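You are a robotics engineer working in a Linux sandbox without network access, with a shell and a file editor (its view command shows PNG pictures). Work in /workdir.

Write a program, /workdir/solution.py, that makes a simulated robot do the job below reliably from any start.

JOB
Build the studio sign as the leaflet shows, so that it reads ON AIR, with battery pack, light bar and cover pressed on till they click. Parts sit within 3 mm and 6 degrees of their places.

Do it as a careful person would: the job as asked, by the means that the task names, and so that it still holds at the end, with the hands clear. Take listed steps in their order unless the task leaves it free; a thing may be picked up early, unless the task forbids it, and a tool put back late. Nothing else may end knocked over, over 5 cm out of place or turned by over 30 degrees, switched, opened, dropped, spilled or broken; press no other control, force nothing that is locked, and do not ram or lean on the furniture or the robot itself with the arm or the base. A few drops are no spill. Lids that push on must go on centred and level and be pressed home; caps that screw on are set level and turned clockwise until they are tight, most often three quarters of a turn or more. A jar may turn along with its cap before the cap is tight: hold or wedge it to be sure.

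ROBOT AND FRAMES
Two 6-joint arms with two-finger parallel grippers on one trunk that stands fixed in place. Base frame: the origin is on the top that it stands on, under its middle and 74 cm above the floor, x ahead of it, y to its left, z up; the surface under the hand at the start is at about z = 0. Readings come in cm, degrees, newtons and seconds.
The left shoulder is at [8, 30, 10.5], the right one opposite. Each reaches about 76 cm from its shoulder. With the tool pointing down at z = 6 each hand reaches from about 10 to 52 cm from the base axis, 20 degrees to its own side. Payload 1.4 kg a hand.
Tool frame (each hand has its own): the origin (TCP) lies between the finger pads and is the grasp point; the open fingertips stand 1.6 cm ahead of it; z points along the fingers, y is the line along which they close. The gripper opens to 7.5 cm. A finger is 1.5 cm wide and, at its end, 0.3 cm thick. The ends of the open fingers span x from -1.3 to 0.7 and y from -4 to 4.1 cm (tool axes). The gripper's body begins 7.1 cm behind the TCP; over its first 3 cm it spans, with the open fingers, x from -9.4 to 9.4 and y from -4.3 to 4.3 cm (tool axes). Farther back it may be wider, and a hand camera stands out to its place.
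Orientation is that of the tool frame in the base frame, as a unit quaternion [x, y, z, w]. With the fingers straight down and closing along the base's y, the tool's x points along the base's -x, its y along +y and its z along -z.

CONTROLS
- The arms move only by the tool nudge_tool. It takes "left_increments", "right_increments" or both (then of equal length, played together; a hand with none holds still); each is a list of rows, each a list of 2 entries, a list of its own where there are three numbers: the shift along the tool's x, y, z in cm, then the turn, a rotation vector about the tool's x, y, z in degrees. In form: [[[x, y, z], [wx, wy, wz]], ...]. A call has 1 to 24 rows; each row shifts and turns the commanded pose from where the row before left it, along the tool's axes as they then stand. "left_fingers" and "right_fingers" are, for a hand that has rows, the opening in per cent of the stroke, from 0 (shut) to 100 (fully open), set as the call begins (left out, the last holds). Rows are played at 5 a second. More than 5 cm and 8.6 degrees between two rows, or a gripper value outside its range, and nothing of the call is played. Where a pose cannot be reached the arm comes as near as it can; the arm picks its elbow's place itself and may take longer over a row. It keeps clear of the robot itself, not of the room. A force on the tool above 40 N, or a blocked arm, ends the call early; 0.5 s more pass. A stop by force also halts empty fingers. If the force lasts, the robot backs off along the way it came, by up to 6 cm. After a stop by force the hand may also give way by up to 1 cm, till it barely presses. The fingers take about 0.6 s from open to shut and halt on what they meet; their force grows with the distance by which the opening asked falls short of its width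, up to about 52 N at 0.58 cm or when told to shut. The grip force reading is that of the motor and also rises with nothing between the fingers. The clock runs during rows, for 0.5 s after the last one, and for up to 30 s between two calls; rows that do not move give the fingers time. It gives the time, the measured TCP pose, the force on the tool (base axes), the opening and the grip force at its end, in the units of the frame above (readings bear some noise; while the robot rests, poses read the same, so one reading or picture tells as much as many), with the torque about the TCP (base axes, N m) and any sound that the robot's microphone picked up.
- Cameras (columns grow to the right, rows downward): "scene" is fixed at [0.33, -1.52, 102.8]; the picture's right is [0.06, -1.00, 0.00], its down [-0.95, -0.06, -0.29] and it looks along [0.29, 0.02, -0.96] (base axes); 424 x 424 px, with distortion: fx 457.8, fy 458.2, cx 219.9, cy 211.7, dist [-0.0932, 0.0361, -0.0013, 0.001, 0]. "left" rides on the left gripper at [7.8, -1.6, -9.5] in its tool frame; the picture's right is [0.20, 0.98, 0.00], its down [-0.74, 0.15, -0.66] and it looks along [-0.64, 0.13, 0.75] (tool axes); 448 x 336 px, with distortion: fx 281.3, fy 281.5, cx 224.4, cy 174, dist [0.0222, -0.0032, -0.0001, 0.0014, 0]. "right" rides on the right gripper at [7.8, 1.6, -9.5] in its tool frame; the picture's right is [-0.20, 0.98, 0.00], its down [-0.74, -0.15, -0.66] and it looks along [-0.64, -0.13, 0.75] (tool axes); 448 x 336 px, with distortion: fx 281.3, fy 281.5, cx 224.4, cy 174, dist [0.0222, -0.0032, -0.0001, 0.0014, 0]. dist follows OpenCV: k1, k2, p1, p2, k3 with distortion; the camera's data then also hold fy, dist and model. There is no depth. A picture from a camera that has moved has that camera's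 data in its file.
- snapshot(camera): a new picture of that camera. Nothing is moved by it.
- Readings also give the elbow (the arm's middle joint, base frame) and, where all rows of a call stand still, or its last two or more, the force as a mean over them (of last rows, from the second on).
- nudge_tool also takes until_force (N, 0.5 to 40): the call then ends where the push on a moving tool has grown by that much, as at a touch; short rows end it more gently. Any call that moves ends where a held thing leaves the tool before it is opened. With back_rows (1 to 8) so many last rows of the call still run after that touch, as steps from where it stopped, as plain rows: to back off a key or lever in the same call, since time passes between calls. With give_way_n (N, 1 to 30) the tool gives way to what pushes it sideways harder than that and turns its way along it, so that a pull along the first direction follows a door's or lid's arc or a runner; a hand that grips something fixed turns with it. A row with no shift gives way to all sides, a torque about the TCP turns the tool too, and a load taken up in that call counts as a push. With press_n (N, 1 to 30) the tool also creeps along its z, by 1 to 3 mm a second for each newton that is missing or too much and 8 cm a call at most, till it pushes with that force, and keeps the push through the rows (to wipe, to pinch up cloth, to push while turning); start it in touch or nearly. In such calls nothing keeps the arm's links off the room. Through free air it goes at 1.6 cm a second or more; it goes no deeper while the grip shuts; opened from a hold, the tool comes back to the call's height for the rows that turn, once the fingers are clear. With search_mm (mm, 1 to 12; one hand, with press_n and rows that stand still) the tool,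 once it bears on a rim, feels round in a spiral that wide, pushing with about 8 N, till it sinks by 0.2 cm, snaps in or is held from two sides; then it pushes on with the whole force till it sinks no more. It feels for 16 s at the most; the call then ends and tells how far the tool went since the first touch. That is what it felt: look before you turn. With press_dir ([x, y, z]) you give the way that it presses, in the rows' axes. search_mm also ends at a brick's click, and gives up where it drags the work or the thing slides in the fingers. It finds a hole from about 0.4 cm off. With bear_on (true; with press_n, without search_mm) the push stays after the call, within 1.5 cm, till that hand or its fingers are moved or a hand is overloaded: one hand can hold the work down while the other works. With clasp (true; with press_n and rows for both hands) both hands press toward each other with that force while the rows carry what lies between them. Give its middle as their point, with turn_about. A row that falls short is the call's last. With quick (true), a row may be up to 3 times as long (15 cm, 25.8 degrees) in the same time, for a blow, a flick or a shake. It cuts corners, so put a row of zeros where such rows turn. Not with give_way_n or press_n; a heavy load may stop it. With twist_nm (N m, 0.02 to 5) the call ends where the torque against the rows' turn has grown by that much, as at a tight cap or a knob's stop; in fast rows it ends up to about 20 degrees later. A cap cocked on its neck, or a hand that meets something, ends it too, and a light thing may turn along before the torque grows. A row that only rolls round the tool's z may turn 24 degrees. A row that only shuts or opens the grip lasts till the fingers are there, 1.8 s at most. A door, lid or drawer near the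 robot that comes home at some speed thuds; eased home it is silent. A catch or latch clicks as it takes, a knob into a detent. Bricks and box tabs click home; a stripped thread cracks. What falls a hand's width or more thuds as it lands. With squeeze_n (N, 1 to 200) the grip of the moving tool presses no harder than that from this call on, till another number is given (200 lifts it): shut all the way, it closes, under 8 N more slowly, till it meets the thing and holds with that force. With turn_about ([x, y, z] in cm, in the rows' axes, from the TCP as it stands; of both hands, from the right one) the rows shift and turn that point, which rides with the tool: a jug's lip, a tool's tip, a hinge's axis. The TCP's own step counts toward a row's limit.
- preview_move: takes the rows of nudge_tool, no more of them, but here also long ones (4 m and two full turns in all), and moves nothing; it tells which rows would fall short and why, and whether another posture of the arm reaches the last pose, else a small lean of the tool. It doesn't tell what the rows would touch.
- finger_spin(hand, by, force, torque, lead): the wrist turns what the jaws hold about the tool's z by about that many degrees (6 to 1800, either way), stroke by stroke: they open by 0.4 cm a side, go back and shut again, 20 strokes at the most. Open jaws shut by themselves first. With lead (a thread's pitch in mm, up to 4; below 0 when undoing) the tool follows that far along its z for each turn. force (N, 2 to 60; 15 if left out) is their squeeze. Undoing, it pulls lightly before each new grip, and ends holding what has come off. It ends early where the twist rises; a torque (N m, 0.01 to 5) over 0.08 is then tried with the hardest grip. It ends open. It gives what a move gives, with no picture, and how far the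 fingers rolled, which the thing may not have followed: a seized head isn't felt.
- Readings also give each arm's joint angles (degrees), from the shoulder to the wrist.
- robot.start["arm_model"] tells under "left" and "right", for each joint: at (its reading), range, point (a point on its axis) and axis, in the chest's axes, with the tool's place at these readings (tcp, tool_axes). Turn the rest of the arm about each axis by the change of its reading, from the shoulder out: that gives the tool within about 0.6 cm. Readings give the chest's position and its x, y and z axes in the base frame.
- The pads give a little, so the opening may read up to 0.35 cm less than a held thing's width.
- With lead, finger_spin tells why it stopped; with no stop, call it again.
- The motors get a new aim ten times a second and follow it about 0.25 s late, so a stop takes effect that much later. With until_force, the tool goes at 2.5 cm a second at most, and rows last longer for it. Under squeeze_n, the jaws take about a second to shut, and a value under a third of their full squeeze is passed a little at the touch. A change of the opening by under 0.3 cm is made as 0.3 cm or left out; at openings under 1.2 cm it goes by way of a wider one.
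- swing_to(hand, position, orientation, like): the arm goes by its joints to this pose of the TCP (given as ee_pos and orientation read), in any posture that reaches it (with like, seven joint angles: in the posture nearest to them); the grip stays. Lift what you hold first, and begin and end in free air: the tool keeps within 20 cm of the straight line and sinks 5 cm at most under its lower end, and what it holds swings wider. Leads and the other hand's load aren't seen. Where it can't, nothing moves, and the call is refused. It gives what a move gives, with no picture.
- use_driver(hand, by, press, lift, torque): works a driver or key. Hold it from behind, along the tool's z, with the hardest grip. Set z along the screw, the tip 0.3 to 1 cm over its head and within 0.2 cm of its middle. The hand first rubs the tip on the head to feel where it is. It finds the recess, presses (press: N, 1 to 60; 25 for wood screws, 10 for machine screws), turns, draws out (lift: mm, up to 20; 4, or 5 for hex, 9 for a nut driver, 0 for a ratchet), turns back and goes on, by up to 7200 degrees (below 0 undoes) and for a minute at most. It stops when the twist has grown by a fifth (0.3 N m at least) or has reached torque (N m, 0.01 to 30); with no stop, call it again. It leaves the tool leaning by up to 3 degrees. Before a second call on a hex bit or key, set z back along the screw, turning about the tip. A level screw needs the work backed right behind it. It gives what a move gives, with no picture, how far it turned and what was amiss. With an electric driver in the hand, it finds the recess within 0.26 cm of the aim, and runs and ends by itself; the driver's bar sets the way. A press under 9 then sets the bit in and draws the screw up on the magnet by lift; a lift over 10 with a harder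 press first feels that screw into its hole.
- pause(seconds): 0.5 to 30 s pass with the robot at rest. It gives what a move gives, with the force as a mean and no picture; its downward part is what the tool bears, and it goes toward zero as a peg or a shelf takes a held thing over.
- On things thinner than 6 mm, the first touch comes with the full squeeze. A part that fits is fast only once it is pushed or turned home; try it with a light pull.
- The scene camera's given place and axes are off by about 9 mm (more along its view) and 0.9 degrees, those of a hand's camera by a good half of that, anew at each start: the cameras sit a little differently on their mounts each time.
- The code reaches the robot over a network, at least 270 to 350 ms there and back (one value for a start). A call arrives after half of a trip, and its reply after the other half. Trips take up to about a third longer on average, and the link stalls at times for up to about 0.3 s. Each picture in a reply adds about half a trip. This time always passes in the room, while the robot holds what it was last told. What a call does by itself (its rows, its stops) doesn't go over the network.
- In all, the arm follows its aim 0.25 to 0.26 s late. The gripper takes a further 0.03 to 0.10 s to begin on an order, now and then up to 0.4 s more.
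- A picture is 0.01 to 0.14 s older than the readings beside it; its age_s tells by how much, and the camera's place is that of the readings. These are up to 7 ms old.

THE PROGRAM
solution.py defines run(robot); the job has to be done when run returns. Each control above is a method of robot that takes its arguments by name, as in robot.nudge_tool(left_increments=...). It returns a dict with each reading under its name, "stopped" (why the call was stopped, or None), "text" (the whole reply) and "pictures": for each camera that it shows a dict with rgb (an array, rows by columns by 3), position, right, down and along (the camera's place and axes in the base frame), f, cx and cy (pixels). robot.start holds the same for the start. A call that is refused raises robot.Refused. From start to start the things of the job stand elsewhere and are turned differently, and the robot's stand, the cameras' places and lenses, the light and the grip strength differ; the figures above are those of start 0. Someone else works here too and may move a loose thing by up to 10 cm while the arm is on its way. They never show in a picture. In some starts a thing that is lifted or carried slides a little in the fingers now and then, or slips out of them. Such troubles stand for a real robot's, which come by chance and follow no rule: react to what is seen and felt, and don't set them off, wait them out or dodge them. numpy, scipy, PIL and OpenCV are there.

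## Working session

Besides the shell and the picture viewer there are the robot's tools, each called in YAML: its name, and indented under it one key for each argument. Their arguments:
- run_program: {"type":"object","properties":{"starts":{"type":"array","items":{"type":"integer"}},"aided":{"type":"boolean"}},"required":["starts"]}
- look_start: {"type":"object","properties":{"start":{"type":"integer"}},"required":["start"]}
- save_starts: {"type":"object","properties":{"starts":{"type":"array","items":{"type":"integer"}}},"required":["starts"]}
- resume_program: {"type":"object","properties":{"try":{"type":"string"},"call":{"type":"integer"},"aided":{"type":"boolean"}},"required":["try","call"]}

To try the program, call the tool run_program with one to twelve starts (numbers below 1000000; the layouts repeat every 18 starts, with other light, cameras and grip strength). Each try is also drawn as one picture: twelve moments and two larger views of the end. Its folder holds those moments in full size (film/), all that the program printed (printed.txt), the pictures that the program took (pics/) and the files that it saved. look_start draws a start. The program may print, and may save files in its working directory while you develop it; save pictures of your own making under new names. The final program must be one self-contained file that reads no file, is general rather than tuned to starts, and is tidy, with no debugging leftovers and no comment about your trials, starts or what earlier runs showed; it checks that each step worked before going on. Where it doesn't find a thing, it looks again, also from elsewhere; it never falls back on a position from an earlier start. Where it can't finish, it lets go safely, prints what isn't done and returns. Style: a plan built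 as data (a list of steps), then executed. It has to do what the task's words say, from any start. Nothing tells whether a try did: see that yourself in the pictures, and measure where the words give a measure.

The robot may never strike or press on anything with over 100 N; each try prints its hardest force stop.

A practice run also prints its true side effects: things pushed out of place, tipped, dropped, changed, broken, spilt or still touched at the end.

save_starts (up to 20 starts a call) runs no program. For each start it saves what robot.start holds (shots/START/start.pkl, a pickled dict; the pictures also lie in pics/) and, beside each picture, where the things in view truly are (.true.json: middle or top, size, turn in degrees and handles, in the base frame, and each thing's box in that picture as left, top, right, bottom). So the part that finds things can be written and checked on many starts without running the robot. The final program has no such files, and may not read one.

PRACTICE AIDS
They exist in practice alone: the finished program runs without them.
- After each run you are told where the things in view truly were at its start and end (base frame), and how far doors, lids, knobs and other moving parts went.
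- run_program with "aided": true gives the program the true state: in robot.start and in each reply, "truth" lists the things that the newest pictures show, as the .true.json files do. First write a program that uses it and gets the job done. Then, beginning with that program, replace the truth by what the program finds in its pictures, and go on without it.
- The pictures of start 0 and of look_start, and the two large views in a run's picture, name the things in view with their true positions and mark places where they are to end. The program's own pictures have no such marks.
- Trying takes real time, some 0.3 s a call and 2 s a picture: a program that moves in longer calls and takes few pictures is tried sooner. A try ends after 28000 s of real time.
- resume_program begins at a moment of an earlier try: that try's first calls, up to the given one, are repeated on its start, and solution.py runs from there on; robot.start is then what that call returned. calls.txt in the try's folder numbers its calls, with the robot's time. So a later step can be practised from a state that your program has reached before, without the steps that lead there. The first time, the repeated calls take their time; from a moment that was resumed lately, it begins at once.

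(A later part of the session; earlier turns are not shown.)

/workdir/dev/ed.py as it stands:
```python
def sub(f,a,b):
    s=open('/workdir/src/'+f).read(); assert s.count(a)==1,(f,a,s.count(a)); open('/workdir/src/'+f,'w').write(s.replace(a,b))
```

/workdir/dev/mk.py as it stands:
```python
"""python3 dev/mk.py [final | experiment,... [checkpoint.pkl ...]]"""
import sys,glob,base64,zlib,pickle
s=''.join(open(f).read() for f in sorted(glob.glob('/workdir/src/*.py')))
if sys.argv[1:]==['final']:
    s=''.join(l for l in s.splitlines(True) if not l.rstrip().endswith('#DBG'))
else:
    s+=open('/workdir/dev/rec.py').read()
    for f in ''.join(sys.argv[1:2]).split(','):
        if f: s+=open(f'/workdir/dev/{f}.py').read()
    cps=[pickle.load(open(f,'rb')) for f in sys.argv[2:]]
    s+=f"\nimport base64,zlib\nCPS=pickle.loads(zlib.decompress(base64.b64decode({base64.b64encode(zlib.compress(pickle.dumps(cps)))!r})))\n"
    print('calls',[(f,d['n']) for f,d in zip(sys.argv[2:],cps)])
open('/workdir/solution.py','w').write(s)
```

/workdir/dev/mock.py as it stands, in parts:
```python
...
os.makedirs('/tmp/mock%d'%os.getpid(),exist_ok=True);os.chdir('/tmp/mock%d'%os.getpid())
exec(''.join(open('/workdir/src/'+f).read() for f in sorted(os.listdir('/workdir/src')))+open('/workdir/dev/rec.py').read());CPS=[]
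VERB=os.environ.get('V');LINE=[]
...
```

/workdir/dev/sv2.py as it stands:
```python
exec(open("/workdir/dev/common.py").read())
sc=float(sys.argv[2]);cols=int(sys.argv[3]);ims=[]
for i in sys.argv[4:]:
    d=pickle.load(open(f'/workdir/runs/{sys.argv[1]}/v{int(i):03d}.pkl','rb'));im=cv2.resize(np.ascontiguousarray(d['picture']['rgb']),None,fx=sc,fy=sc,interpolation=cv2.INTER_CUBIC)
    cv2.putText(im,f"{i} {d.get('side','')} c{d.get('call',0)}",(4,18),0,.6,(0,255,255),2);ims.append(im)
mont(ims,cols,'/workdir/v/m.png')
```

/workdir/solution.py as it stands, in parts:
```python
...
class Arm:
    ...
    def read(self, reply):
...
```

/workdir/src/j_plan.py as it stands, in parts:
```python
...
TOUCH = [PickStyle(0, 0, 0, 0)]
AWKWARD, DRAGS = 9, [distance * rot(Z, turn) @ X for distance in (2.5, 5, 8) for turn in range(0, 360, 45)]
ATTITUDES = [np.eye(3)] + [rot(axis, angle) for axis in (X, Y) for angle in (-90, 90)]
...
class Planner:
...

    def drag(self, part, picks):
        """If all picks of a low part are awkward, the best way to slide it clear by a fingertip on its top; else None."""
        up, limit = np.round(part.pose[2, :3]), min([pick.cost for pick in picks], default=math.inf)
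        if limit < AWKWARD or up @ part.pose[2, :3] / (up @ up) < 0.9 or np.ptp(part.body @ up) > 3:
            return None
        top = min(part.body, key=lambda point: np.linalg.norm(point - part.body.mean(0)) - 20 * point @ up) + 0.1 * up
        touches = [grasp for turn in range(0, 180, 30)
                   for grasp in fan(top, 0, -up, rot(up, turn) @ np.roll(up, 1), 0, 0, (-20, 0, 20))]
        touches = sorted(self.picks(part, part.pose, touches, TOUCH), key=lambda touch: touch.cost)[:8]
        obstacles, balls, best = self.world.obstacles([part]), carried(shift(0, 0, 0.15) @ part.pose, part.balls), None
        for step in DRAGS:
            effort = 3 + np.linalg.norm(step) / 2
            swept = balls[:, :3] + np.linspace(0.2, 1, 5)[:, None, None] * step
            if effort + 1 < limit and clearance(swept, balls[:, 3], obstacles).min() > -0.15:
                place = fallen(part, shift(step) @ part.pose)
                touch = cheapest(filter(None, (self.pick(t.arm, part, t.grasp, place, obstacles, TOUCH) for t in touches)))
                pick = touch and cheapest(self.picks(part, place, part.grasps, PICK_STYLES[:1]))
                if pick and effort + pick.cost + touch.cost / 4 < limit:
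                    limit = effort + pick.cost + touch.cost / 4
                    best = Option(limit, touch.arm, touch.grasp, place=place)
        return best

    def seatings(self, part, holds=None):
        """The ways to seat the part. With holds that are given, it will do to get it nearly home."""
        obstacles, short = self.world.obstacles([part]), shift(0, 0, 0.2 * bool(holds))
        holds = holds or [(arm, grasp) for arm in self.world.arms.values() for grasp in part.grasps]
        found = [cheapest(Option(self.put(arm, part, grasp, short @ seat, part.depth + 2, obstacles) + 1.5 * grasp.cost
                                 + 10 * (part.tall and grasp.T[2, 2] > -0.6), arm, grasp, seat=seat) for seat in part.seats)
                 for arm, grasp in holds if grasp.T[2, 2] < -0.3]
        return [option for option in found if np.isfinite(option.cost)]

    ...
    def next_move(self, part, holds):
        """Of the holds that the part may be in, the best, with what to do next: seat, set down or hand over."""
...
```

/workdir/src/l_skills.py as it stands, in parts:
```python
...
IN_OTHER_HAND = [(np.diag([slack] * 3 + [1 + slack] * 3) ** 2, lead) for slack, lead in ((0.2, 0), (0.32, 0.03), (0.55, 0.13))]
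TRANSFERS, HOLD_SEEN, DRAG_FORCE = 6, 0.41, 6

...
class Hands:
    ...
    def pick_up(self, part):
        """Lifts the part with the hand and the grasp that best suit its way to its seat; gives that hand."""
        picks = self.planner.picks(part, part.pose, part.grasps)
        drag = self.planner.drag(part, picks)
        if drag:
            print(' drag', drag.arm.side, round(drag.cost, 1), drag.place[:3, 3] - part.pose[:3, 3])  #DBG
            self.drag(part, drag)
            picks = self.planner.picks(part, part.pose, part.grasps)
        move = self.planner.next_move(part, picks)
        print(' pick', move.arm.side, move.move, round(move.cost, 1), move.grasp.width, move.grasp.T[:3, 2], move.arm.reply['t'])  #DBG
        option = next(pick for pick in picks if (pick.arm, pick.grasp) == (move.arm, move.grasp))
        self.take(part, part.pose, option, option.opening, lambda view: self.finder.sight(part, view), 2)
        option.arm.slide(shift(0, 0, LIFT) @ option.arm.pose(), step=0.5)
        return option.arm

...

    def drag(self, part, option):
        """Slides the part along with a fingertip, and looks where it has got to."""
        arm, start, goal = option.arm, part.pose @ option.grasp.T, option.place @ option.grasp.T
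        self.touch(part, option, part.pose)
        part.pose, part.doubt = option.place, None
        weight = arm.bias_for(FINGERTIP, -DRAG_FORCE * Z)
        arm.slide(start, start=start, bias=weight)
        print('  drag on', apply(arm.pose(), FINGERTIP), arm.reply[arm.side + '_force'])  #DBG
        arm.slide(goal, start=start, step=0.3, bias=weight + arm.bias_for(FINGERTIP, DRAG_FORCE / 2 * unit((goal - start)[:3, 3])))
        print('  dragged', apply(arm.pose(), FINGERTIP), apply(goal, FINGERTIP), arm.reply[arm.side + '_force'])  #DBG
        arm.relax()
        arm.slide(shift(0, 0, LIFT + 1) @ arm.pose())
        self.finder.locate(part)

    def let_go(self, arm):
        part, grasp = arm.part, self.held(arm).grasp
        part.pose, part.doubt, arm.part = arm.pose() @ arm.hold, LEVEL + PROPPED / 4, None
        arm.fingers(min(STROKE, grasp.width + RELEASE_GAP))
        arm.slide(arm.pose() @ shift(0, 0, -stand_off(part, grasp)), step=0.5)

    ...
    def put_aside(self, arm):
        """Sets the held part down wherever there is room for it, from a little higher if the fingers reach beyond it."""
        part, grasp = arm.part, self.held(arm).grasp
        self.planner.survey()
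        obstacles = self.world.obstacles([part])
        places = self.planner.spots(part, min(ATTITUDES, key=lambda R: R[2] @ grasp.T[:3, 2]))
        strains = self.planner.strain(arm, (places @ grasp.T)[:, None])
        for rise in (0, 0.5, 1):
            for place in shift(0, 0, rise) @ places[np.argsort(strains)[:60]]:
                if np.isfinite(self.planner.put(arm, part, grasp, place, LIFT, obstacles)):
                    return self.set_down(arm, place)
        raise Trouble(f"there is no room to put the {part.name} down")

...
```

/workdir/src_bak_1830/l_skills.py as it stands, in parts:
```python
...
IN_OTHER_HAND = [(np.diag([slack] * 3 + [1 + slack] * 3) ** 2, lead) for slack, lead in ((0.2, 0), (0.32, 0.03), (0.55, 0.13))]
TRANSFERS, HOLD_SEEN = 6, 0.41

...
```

run_program:
  starts: [410,411]
  aided: true

```text
start 410: the program ran to its end; ended at 1002 s after 438 calls; force stops 0; side effects: none; picture: runs/057_start410/film.png
truly, at the start (base frame, cm): o-shaped letter middle [13.3, -6.1, 0.9], turned -42.0 degrees; n-shaped letter middle [48.6, 19.8, 0.6], turned -113.0 degrees; a-shaped letter middle [44.5, 15.2, 3.5], turned -167.0 degrees; i-shaped letter middle [32.0, 29.7, 0.6], turned 23.0 degrees; r-shaped letter middle [25.3, 22.8, 3.5], turned -153.0 degrees; red panel middle [30.5, -27.3, 4.9], turned 0.0 degrees; light bar middle [38.8, 2.8, 1.3], turned 109.0 degrees; battery pack middle [42.0, -11.5, 2.0], turned 146.0 degrees; sign cover middle [30.5, -38.5, 1.9], turned 0.0 degrees; field recorder middle [43.0, 33.5, 3.1], turned -90.0 degrees; headphone amp middle [43.0, 46.5, 3.7], turned -90.0 degrees; blue lead middle [28.4, 44.5, 0.3]; blue work board middle [30.5, -9.0, 1.3], turned -90.0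 degrees; studio sign leaflet middle [56.0, -9.0, 13.3], turned -90.0 degrees; purple lead middle [20.5, 44.5, 0.3]; sign plinth middle [24.1, -9.0, 6.1], turned -90.0 degrees
truly, at the end (base frame, cm): o-shaped letter middle [20.4, -0.3, 5.1], turned -90.0 degrees; n-shaped letter middle [20.4, -4.1, 5.1], turned -91.0 degrees; a-shaped letter middle [20.4, -10.1, 5.1], turned 90.0 degrees; i-shaped letter middle [20.4, -13.9, 5.1], turned 91.0 degrees; r-shaped letter middle [20.5, -17.7, 5.1], turned -90.0 degrees; red panel middle [30.5, -27.3, 4.9], turned 0.0 degrees; light bar middle [23.8, -9.0, 3.3], turned 90.0 degrees; battery pack middle [27.1, -9.0, 3.6], turned -90.0 degrees; sign cover middle [30.5, -38.5, 1.9], turned 0.0 degrees; sign plinth middle [24.2, -9.0, 6.1], turned -90.0 degrees; blue work board middle [30.5, -9.0, 1.3], turned -90.0 degrees; purple t-shirt middle [31.3, -56.2, 4.4], its own corners (two of the hem, then the upper outer ends) [[30.5, -46.8, 0.3], [33.1, -57.2, 0.2], [18.4, -48.1, 1.2], [37.2, -49.3, 0.1]], the middle of its top edge [28.1, -67.2, 0.5], 12% lying open; studio sign leaflet middle [56.0, -9.0, 13.3], turned -90.0 degrees
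Not done: the red panel is not in place, the cover is not in place

start 411: the program ran to its end; ended at 1050 s after 442 calls; force stops 0; side effects: none; picture: runs/057_start411/film.png
truly, at the start (base frame, cm): o-shaped letter middle [17.5, 12.3, 3.5], turned -15.0 degrees; n-shaped letter middle [49.1, 23.4, 0.6], turned 106.0 degrees; a-shaped letter middle [33.5, 29.7, 0.6], turned 180.0 degrees; i-shaped letter middle [36.4, 17.0, 3.5], turned -3.0 degrees; r-shaped letter middle [24.8, 16.3, 3.5], turned 82.0 degrees; red panel middle [30.5, -27.3, 4.9], turned 0.0 degrees; light bar middle [41.5, -11.7, 1.3], turned -92.0 degrees; battery pack middle [35.0, -10.1, 2.0], turned -145.0 degrees; sign cover middle [30.5, -38.5, 1.9], turned 0.0 degrees; field recorder middle [43.0, 33.5, 3.1], turned -90.0 degrees; headphone amp middle [43.0, 46.5, 3.7], turned -90.0 degrees; blue lead middle [28.4, 44.5, 0.3]; studio sign leaflet middle [56.3, -11.5, 13.3], turned -89.0 degrees; blue work board middle [30.5, -9.0, 1.3], turned -90.0 degrees; purple lead middle [20.5, 44.5, 0.3]; sign plinth middle [24.1, -9.0, 6.1], turned -90.0 degrees
truly, at the end (base frame, cm): o-shaped letter middle [20.4, -0.3, 5.1], turned -90.0 degrees; n-shaped letter middle [20.4, -4.1, 5.1], turned -90.0 degrees; a-shaped letter middle [20.4, -10.1, 5.1], turned -90.0 degrees; i-shaped letter middle [20.4, -13.9, 5.1], turned -90.0 degrees; r-shaped letter middle [20.4, -17.7, 5.1], turned -90.0 degrees; red panel middle [30.5, -27.3, 4.9], turned 0.0 degrees; light bar middle [23.8, -9.0, 3.3], turned -90.0 degrees; battery pack middle [27.1, -9.0, 3.6], turned -89.0 degrees; sign cover middle [30.5, -38.5, 1.9], turned 0.0 degrees; sign plinth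 middle [24.2, -9.0, 6.1], turned -90.0 degrees; blue work board middle [30.5, -9.0, 1.3], turned -90.0 degrees; studio sign leaflet middle [56.3, -11.5, 13.3], turned -89.0 degrees; field recorder middle [43.0, 33.5, 3.1], turned -90.0 degrees
Not done: the red panel is not in place, the cover is not in place
```

```bash
cd /workdir; ls -la --time-style=full-iso runs/057_start410/log.txt runs/057_start411/log.txt runs/057_start410/v000.pkl runs/057_start411/v000.pkl; for s in 410 411; do grep -A6 " drag [lr]" runs/057_start$s/log.txt | grep -v "^--" | cut -c1-200; tail -1 runs/057_start$s/log.txt; done
```

```text
-rw-r--r-- 1 agent agent  17322 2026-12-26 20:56:32.886417490 +0000 runs/057_start410/log.txt
-rw-r--r-- 1 agent agent 476723 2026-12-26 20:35:41.959684504 +0000 runs/057_start410/v000.pkl
-rw-r--r-- 1 agent agent  18222 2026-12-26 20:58:14.282421767 +0000 runs/057_start411/log.txt
-rw-r--r-- 1 agent agent 476683 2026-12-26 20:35:41.130708661 +0000 runs/057_start411/v000.pkl
v018  drag right 5.4 [-1.77 -1.77  0.  ]
v019   drag on [ 9.8  -1.92  3.84] [-4.6, -3.5, 10.5]
v019   dragged [ 5.29 -5.23  1.2 ] [ 8.59 -3.63  3.53] [4.8, 4.4, -0.4]
v020    inspect right 0.81 [ 8.64 -3.56  1.92] | pack up[1. 0. 0.] m15.7 e0.66 c0.92 s1.00 | pack up[-0.15  0.99 -0.06] m13.3 e0.66 c0.83 s1.00 f0.24
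v021    inspect right 0.89 [10.57 -2.14  1.89] | pack up[1.   0.   0.01] m18.6 e0.80 c0.89 s1.00 | pack up[-0.01  1.    0.03] m12.1 e0.61 c0.72 s0.94 f0.78
v021   found battery pack credit 1.00 truth[-0.13  0.21 -0.02] y130 t90
v021  pick right hand over 14.7 3.2 [-0.97  0.   -0.26] 178.3
v030  drag left 5.7 [-1.77  1.77 -0.04]
v031   drag on [ 7.75 11.27  2.39] [-0.5, -1.0, 7.6]
v031   dragged [ 4.86 13.94  0.96] [ 6.12 13.15  2.35] [4.2, -7.6, 2.3]
v032    inspect left 0.79 [ 6.29 13.41  1.45] | bar up[ 0.02 -1.    0.03] m15.2 e0.85 c0.67 s0.88 | bar up[-0.08 -1.   -0.  ] m14.1 e0.73 c0.65 s0.88 f0.74
v033    inspect left 0.84 [ 8.27 11.92  1.27] | bar up[ 0.01 -0.99  0.1 ] m25.9 e0.73 c1.00 s1.00 | bar up[-0.1  -0.97  0.2 ] m20.9 e0.64 c1.00 s1.00 f0.63
v033   found light bar credit 1.00 truth[-0.06 -0.03  0.03] y109 t90
v033  pick right hand over 14.1 2.2 [-0.26  0.97  0.  ] 266.8
v039  drag left 6.2 [ 0.    2.5  -0.02]
v040   drag on [-17.59   3.66   1.69] [-0.9, 1.7, 7.3]
v040   dragged [-18.28   7.96   0.36] [-17.61   6.27   1.73] [-1.2, -7.6, 1.5]
v041    inspect left 0.89 [-17.36   5.3    0.96] | O up[ 0.09  0.99 -0.07] m19.3 e0.79 c0.87 s1.00 | R up[-0.07 -0.99 -0.08] m15.0 e0.59 c0.75 s1.00 f0.69
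v041   found letter O credit 1.00 truth[0.12 0.09 0.12] y-41 t94
v041  pick right hand over 9.2 3.3 [ 0.   -0.97 -0.26] 404.2
v042    sight 0.68 | O up[ 0.11  0.99 -0.06] m23.7 e0.83 c0.99 s1.00 [-0.02  0.02  0.18 -1.18 -0.52 -0.12] truth[ 0.14  0.07 -0.06] y-41 t94
v051  drag left 6.4 [2.5 0.  0. ]
v052   drag on [17.48 29.41  0.36] [0.4, 0.3, 5.8]
v052   dragged [21.5  29.07  1.01] [20.59 29.24  1.38] [-9.6, 1.9, 1.7]
v053    inspect left 0.00 [20.77 29.17  0.57] | N up[-0.   -1.   -0.01] m25.8 e0.79 c0.93 s1.00 | N up[ 0.    1.   -0.01] m18.8 e0.58 c0.78 s1.00 f0.78
v053   found letter N credit 1.00 truth[-0.11 -0.23  0.14] y-107 t91
v053  pick left hand over 11.1 3.3 [0.   0.97 0.26] 620.1
v054    sight 0.98 | N up[-0.   -1.   -0.02] m22.6 e0.87 c0.92 s1.00 [ 0.08 -0.16  0.12  0.31  0.22  0.31] truth[-0.19 -0.06 -0.01] y-107 t91
v073  drag left 6.5 [-1.77  1.77 -0.01]
v074   drag on [ 1.64 38.02  1.32] [1.1, -2.7, 12.3]
v074   dragged [-0.44 40.13  1.28] [-0.01 39.89  1.19] [5.2, -3.2, 6.9]
v075    inspect left 0.73 [-0.31 40.61  0.59] | I up[ 0.    1.   -0.01] m17.1 e0.80 c0.83 s1.00 | A up[ 0.96 -0.   -0.26] m6.4 e0.45 c0.56 s0.85 f0.80
v075   found letter I credit 1.00 truth[ 0.08 -0.2   0.02] y23 t91
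v075  pick left hand over 8.9 3.3 [ 0.   -0.97 -0.26] 848.6
v076    sight 0.71 | I up[-0.  1. -0.] m15.9 e0.78 c0.85 s1.00 [ 0.5  -0.25 -0.09  0.46 -0.05  0.06] truth[-0.42  0.05  0.11] y23 t91
v093 end call 438 t None cpu 104
v018  drag right 5.4 [0.  2.5 0. ]
v019   drag on [ 4.46 -1.23  3.68] [-3.1, -1.7, 8.5]
v019   dragged [4.14 0.24 3.77] [4.58 1.29 3.57] [-5.0, -7.9, 8.0]
v020    inspect right 0.93 [4.52 1.37 1.96] | pack up[-0. -0.  1.] m16.4 e0.94 c0.99 s1.00 | pack up[ 0.   -0.01  1.  ] m9.7 e0.61 c0.66 s1.00 f0.75
v020   found battery pack credit 1.00 truth[ 0.02 -0.02  0.05] y-144 t0
v020  pick right seat 2.2 2.6 [ 0.    0.26 -0.97] 186.1
v021    sight 0.86 | pack up[-0. -0.  1.] m18.2 e0.86 c0.97 s1.00 [ 0.03 -0.07 -0.08 -0.    0.04 -0.57] truth[-0.01  0.05  0.12] y-144 t0
v025  drag right 5.9 [-2.5  0.   0. ]
v026   drag on [11.2  -3.16  2.27] [1.1, 0.2, 11.5]
v026   dragged [ 7.19 -3.93  0.89] [ 8.85 -3.01  2.14] [8.2, 1.5, 3.5]
v027    inspect right 0.97 [ 8.64 -2.8   1.24] | bar up[-0.    1.    0.01] m19.6 e0.69 c1.00 s0.82 | bar up[ 0.04  0.99 -0.12] m16.5 e0.69 c1.00 s0.89 f0.79
v028    inspect right 0.87 [11.01 -2.7   1.3 ] | bar up[-0.  1. -0.] m25.2 e0.78 c1.00 s0.97 | bar up[ 0.  1. -0.] m4.5 e0.28 c1.00 s0.99 f0.52
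v029    inspect right 0.72 [11.01 -2.85  1.26] | bar up[ 0.02  0.99 -0.1 ] m23.2 e0.72 c1.00 s0.98 | bar up[ 0.03  0.98 -0.19] m23.0 e0.72 c0.93 s0.98 f0.36
v030    inspect right 0.68 [11.06 -2.69  1.31] | bar up[0.   1.   0.01] m19.6 e0.78 c1.00 s0.89 | bar up[-0.12  0.94 -0.33] m13.1 e0.65 c1.00 s0.92 f0.84
v046  drag left 6.7 [2.5 0.  0. ]
v047   drag on [18.12 32.32  0.31] [-2.1, -1.0, 6.2]
v047   dragged [20.66 32.29  0.32] [21.1 32.4  1.3] [-10.3, 0.1, 0.7]
v048    inspect left 0.00 [21.29 32.46  0.49] | N up[ 0.01 -0.01 -1.  ] m5.7 e0.19 c0.71 s0.81 | N up[-0.02 -0.02 -1.  ] m4.3 e0.30 c0.49 s0.87 f0.65
v049    inspect left 0.00 [24.1  35.07  3.34] | I up[ 0.    1.   -0.01] m-2.3 e0.01 c-1.00 s0.07 | I up[ 0.    1.   -0.01] m-2.5 e0.05 c-1.00 s0.09 f0.80
v052    inspect left 0.00 [21.29 32.46  0.49] | N up[ 0.06 -0.01 -1.  ] m6.4 e0.20 c0.81 s0.74 | N up[-0.05  0.02 -1.  ] m5.3 e0.20 c0.84 s0.69 f0.70
v053    inspect left 0.00 [24.07 35.57  3.63] | R up[-0.   -1.   -0.01] m-0.1 e0.03 c0.00 s0.00 | A up[-0.    1.   -0.01] m-0.1 e0.03 c0.00 s0.00 f0.83
v100  drag left 6.5 [-1.77  1.77  0.  ]
v101   drag on [ 2.9  38.28  1.15] [0.4, -0.6, 11.2]
v101   dragged [ 0.86 40.19  1.09] [ 1.16 40.03  1.1 ] [5.9, -1.3, 7.0]
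v102    inspect left 0.00 [ 1.16 40.63  0.5 ] | A up[-0.    1.   -0.01] m22.7 e0.71 c0.97 s1.00 | A up[-0.11 -0.09  0.99] m17.6 e0.54 c0.95 s1.00 f0.78
v102   found letter A credit 1.00 truth[ 0.07 -0.23 -0.06] y180 t91
v102  pick left hand over 8.7 3.3 [ 0.   -0.97 -0.26] 962.9
v103    sight 0.73 | A up[-0.    1.   -0.01] m20.5 e0.91 c0.87 s1.00 [ 0.12 -0.03 -0.07  0.18 -0.11  0.3 ] truth[-0.05 -0.2   0.02] y180 t91
v110 end call 442 t None cpu 148
```

```bash
cd /workdir; sed -n '/== fit letter N/,/== fit letter R/p' runs/057_start411/log.txt | cut -c1-220 | head -60; python3 dev/sv2.py 057_start411 1 3 46 47 48 49 50 52
```

```text
v045 == fit letter N call 186 t None cpu 56
v046  drag left 6.7 [2.5 0.  0. ]
v047   drag on [18.12 32.32  0.31] [-2.1, -1.0, 6.2]
v047   dragged [20.66 32.29  0.32] [21.1 32.4  1.3] [-10.3, 0.1, 0.7]
v048    inspect left 0.00 [21.29 32.46  0.49] | N up[ 0.01 -0.01 -1.  ] m5.7 e0.19 c0.71 s0.81 | N up[-0.02 -0.02 -1.  ] m4.3 e0.30 c0.49 s0.87 f0.65
v049    inspect left 0.00 [24.1  35.07  3.34] | I up[ 0.    1.   -0.01] m-2.3 e0.01 c-1.00 s0.07 | I up[ 0.    1.   -0.01] m-2.5 e0.05 c-1.00 s0.09 f0.80
v052    inspect left 0.00 [21.29 32.46  0.49] | N up[ 0.06 -0.01 -1.  ] m6.4 e0.20 c0.81 s0.74 | N up[-0.05  0.02 -1.  ] m5.3 e0.20 c0.84 s0.69 f0.70
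v053    inspect left 0.00 [24.07 35.57  3.63] | R up[-0.   -1.   -0.01] m-0.1 e0.03 c0.00 s0.00 | A up[-0.    1.   -0.01] m-0.1 e0.03 c0.00 s0.00 f0.83
v054    inspect left 0.00 [24.07 35.57  3.63] | I up[ 0.99 -0.   -0.13] m0.5 e0.14 c0.48 s1.00 | I up[ 0.99 -0.   -0.13] m0.4 e0.20 c0.44 s1.00 f0.71
v055    inspect left 0.00 [27.07 37.83  1.41] | I up[ 0.01  0.   -1.  ] m-10.5 e0.12 c-1.00 s1.00 | I up[ 0.  0. -1.] m-11.7 e0.09 c-1.00 s1.00 f0.01
v057    inspect left 0.73 [11.77 27.64  1.18] | A up[ 0.97 -0.   -0.26] m9.4 e0.34 c1.00 s0.97 | N up[ 0.    0.15 -0.99] m7.9 e0.52 c0.98 s1.00 f0.21
v058    inspect left 0.87 [ 9.86 30.29  1.74] | N up[-0.  0. -1.] m-4.9 e0.16 c-0.70 s0.92 | N up[-0.  0. -1.] m-5.0 e0.16 c-0.75 s0.92 f0.06
v059    inspect left 0.80 [ 5.27 28.62  2.24] | N up[-0. -0.  1.] m3.1 e0.81 c0.00 s0.74 | N up[0. 0. 1.] m3.0 e0.78 c0.00 s0.73 f0.02
v060    inspect right 0.80 [ 5.27 28.62  2.24] | I up[-0.01 -0.    1.  ] m4.5 e0.73 c0.00 s0.83 | R up[ 1.   -0.   -0.01] m1.3 e0.93 c0.00 s0.00 f0.80
v061    inspect left 0.82 [ 5.27 28.62  2.24] | I up[-0.    0.01  1.  ] m2.6 e0.65 c0.00 s0.38 | I up[ 0.  0. -1.] m-1.9 e0.22 c0.16 s0.78 f0.86
v062    inspect left 0.75 [ 5.27 28.62  2.24] | I up[-0.01  0.02  1.  ] m5.3 e0.77 c-0.09 s0.86 | R up[-1.    0.   -0.04] m-0.4 e0.52 c-0.89 s0.86 f0.90
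v063    inspect left 0.77 [ 8.11 25.57  1.18] | I up[0. 0. 1.] m5.9 e0.78 c0.00 s0.00 | I up[-0.    1.   -0.01] m4.0 e0.23 c0.67 s0.84 f0.31
v064    inspect left 0.69 [ 8.11 25.57  1.18] | R up[-0.    0.02  1.  ] m10.4 e0.51 c1.00 s1.00 | N up[-0.    0.02  1.  ] m10.4 e0.51 c1.00 s1.00 f0.03
v065    inspect left 0.71 [ 9.25 25.18  3.48] | N up[ 1.    0.   -0.01] m4.4 e0.30 c0.97 s0.82 | A up[-0.08  0.03  1.  ] m4.0 e0.43 c0.94 s0.61 f0.61
v066    inspect left 0.81 [ 8.23 26.05  2.25] | N up[-1.  0. -0.] m2.1 e0.69 c-0.13 s0.10 | N up[-0. -0. -1.] m1.1 e0.64 c0.00 s0.04 f0.04
v069    inspect left 0.00 [ 4.8  43.59  1.64] | A up[ 0.97 -0.01 -0.22] m-2.7 e0.33 c-0.88 s0.50 | A up[-0.  0.  1.] m-5.6 e0.11 c-0.90 s1.00 f0.01
v072    inspect left 1.00 [11.44 10.42  1.18] | I up[ 0.08  0.08 -0.99] m-3.3 e0.44 c-1.00 s1.00 | R up[-0.02  0.08  1.  ] m-4.2 e0.25 c-0.89 s0.89 f0.04
v076    inspect left 0.82 [ 5.29 18.39  3.48] | N up[ 0.   -0.01 -1.  ] m25.5 e0.86 c1.00 s1.00 | N up[ 0.    0.01 -1.  ] m18.9 e0.63 c0.84 s1.00 f0.59
v076   found letter N credit 1.00 truth[-0.02  0.05  0.02] y-28 t180
v076  pick right hand over 11.6 3.3 [ 0.   -0.71  0.71] 579.7
v077    sight 0.89 | N up[ 0.  0. -1.] m24.3 e0.82 c0.99 s1.00 [ 0.    0.01  0.05 -0.47  0.   -0.58] truth[-0.03  0.04 -0.03] y-28 t180
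v077   closed 3.3 3.19 [-0.04 -0.05  0.06  0.54  0.42 -0.62]
v077  move right hand over 9.0 [ 0.   -0.71  0.71] 721.3
v078   hold 0.83 fit 0.87 [-0.03 -0.   -0.15 -0.8  -0.24  0.87] truth[ 0.06  0.06 -0.09] y-154 t70
v079   hand-over 0.82 fit 0.77 [ 0.06  0.02 -0.02  0.09 -0.   -0.32] truth[ 0.   -0.05 -0.07] y-154 t70
v080   hand-over 0.81 fit 0.71 [0.03 0.05 0.02 0.02 0.03 0.08] truth[-0.03 -0.1  -0.09] y-154 t70
v080   closed 1.15 1.01 [-0.23  0.13  0.07 -0.49 -0.4  -0.15]
v080  move left seat 1.2 [ 0.26  0.   -0.97] 749.5
v080   seat at call 309
v081   hold 0.86 fit 0.78 [-0.08  0.02  0.08  0.17 -0.35  0.39] truth[-0.02  0.03 -0.05] y-90 t2
v082   hold 0.81 fit 0.76 [ 0.03 -0.   -0.02  0.02  0.09 -0.06] truth[-0.03  0.1  -0.02] y-90 t1
v082      dip [-0. -0.] [-0.09 -0.09 -0.39 -0.09 -0.1  -0.39]
v082        push 5 0.86
v082   entered True 774.2 truth[0.02 0.   0.01] y-90 t1
v082    seat push 5 0.03
v083   hold 0.84 fit 0.70 [ 0.11 -0.02 -0.07  0.03  0.45 -0.21] truth[ 0.04 -0.04 -0.07] y-90 t1
v083    height 0.12 apart 0.16 truth[0.02 0.   0.01] y-90 t1
v084   confirm left 0.77 | N up[ 0. -0.  1.] m10.8 e0.82 c1.00 s0.90 | N up[-0.    0.02  1.  ] m3.6 e0.53 c0.33 s0.87 [-0.03  0.    0.05 -0.2   0.11 -0.05] apart 0.07 truth[0.02 0.   0.01] y-90 t0
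v084 == fit letter R call 324 t None cpu 129
```

View /workdir/v/m.png

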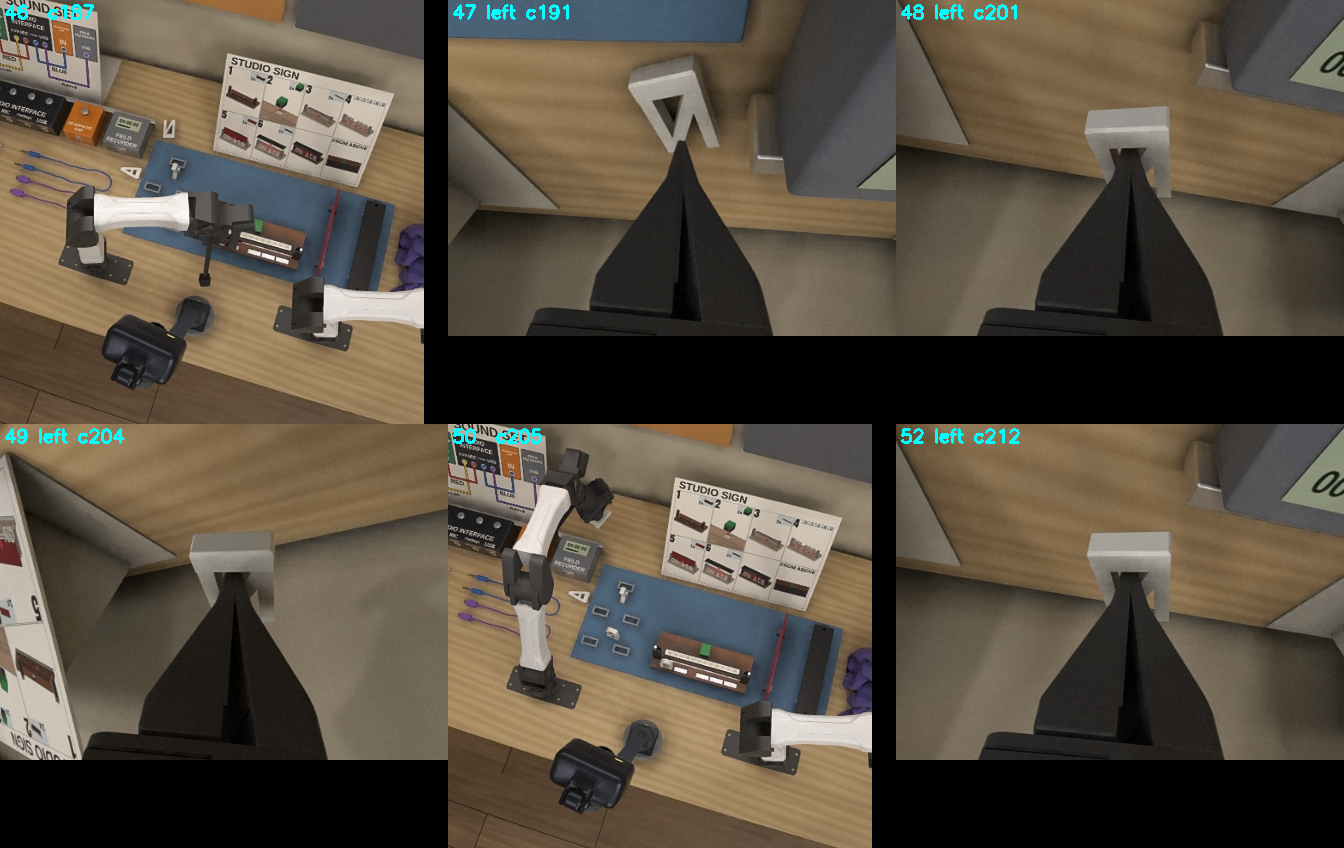

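```bash
cd /workdir; cat > /tmp/e.py <<'E'
exec(open('/workdir/dev/ed.py').read())
import re
def cut(f,a,b):
    s=open('/workdir/src/'+f).read();i=s.index(a);j=s.index(b,i);open('/workdir/src/'+f,'w').write(s[:i]+s[j:])
cut('j_plan.py','    def drag(self, part, picks):','    def seatings(')
cut('j_plan.py','AWKWARD, DRAGS','ATTITUDES')
cut('l_skills.py','        drag = self.planner.drag(part, picks)','        move = self.planner.next_move(part, picks)')
cut('l_skills.py','    def drag(self, part, option):','    def let_go(')
sub('l_skills.py','TRANSFERS, HOLD_SEEN, DRAG_FORCE = 6, 0.41, 6','TRANSFERS, HOLD_SEEN = 6, 0.41')
E
python3 /tmp/e.py; grep -n -i "drag" src/*.py; python3 dev/mk.py; python3 -m pyflakes solution.py 2>&1 | head; export OMP_NUM_THREADS=1 OPENBLAS_NUM_THREADS=1; (python3 dev/mock.py 4 > /tmp/m1.txt 2>&1 &) ; python3 dev/mock.py 14 | tail -3; cat /tmp/m1.txt | tail -3
```

```text
src/g_arm.py:104:    def drag(self, T):
src/j_plan.py:94:            cost += max(0, arm.drag(down[-1]) - 8) / 2
calls []
python3.13: No module named pyflakes
start 14 t 594 calls 199 pics 55 cpu 22 |pac rsea2 s1 |bar lhan14 lhan12 s6 |O rhan11 rhan8 s2 |N lhan17 lhan9 s2 |R lset10 lset8 rsea3 s2 |I lhan13 lhan10 s4 |A lsea4 s2 |pan rsea4 s2 |cov rsea3 s2 |cov 
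```

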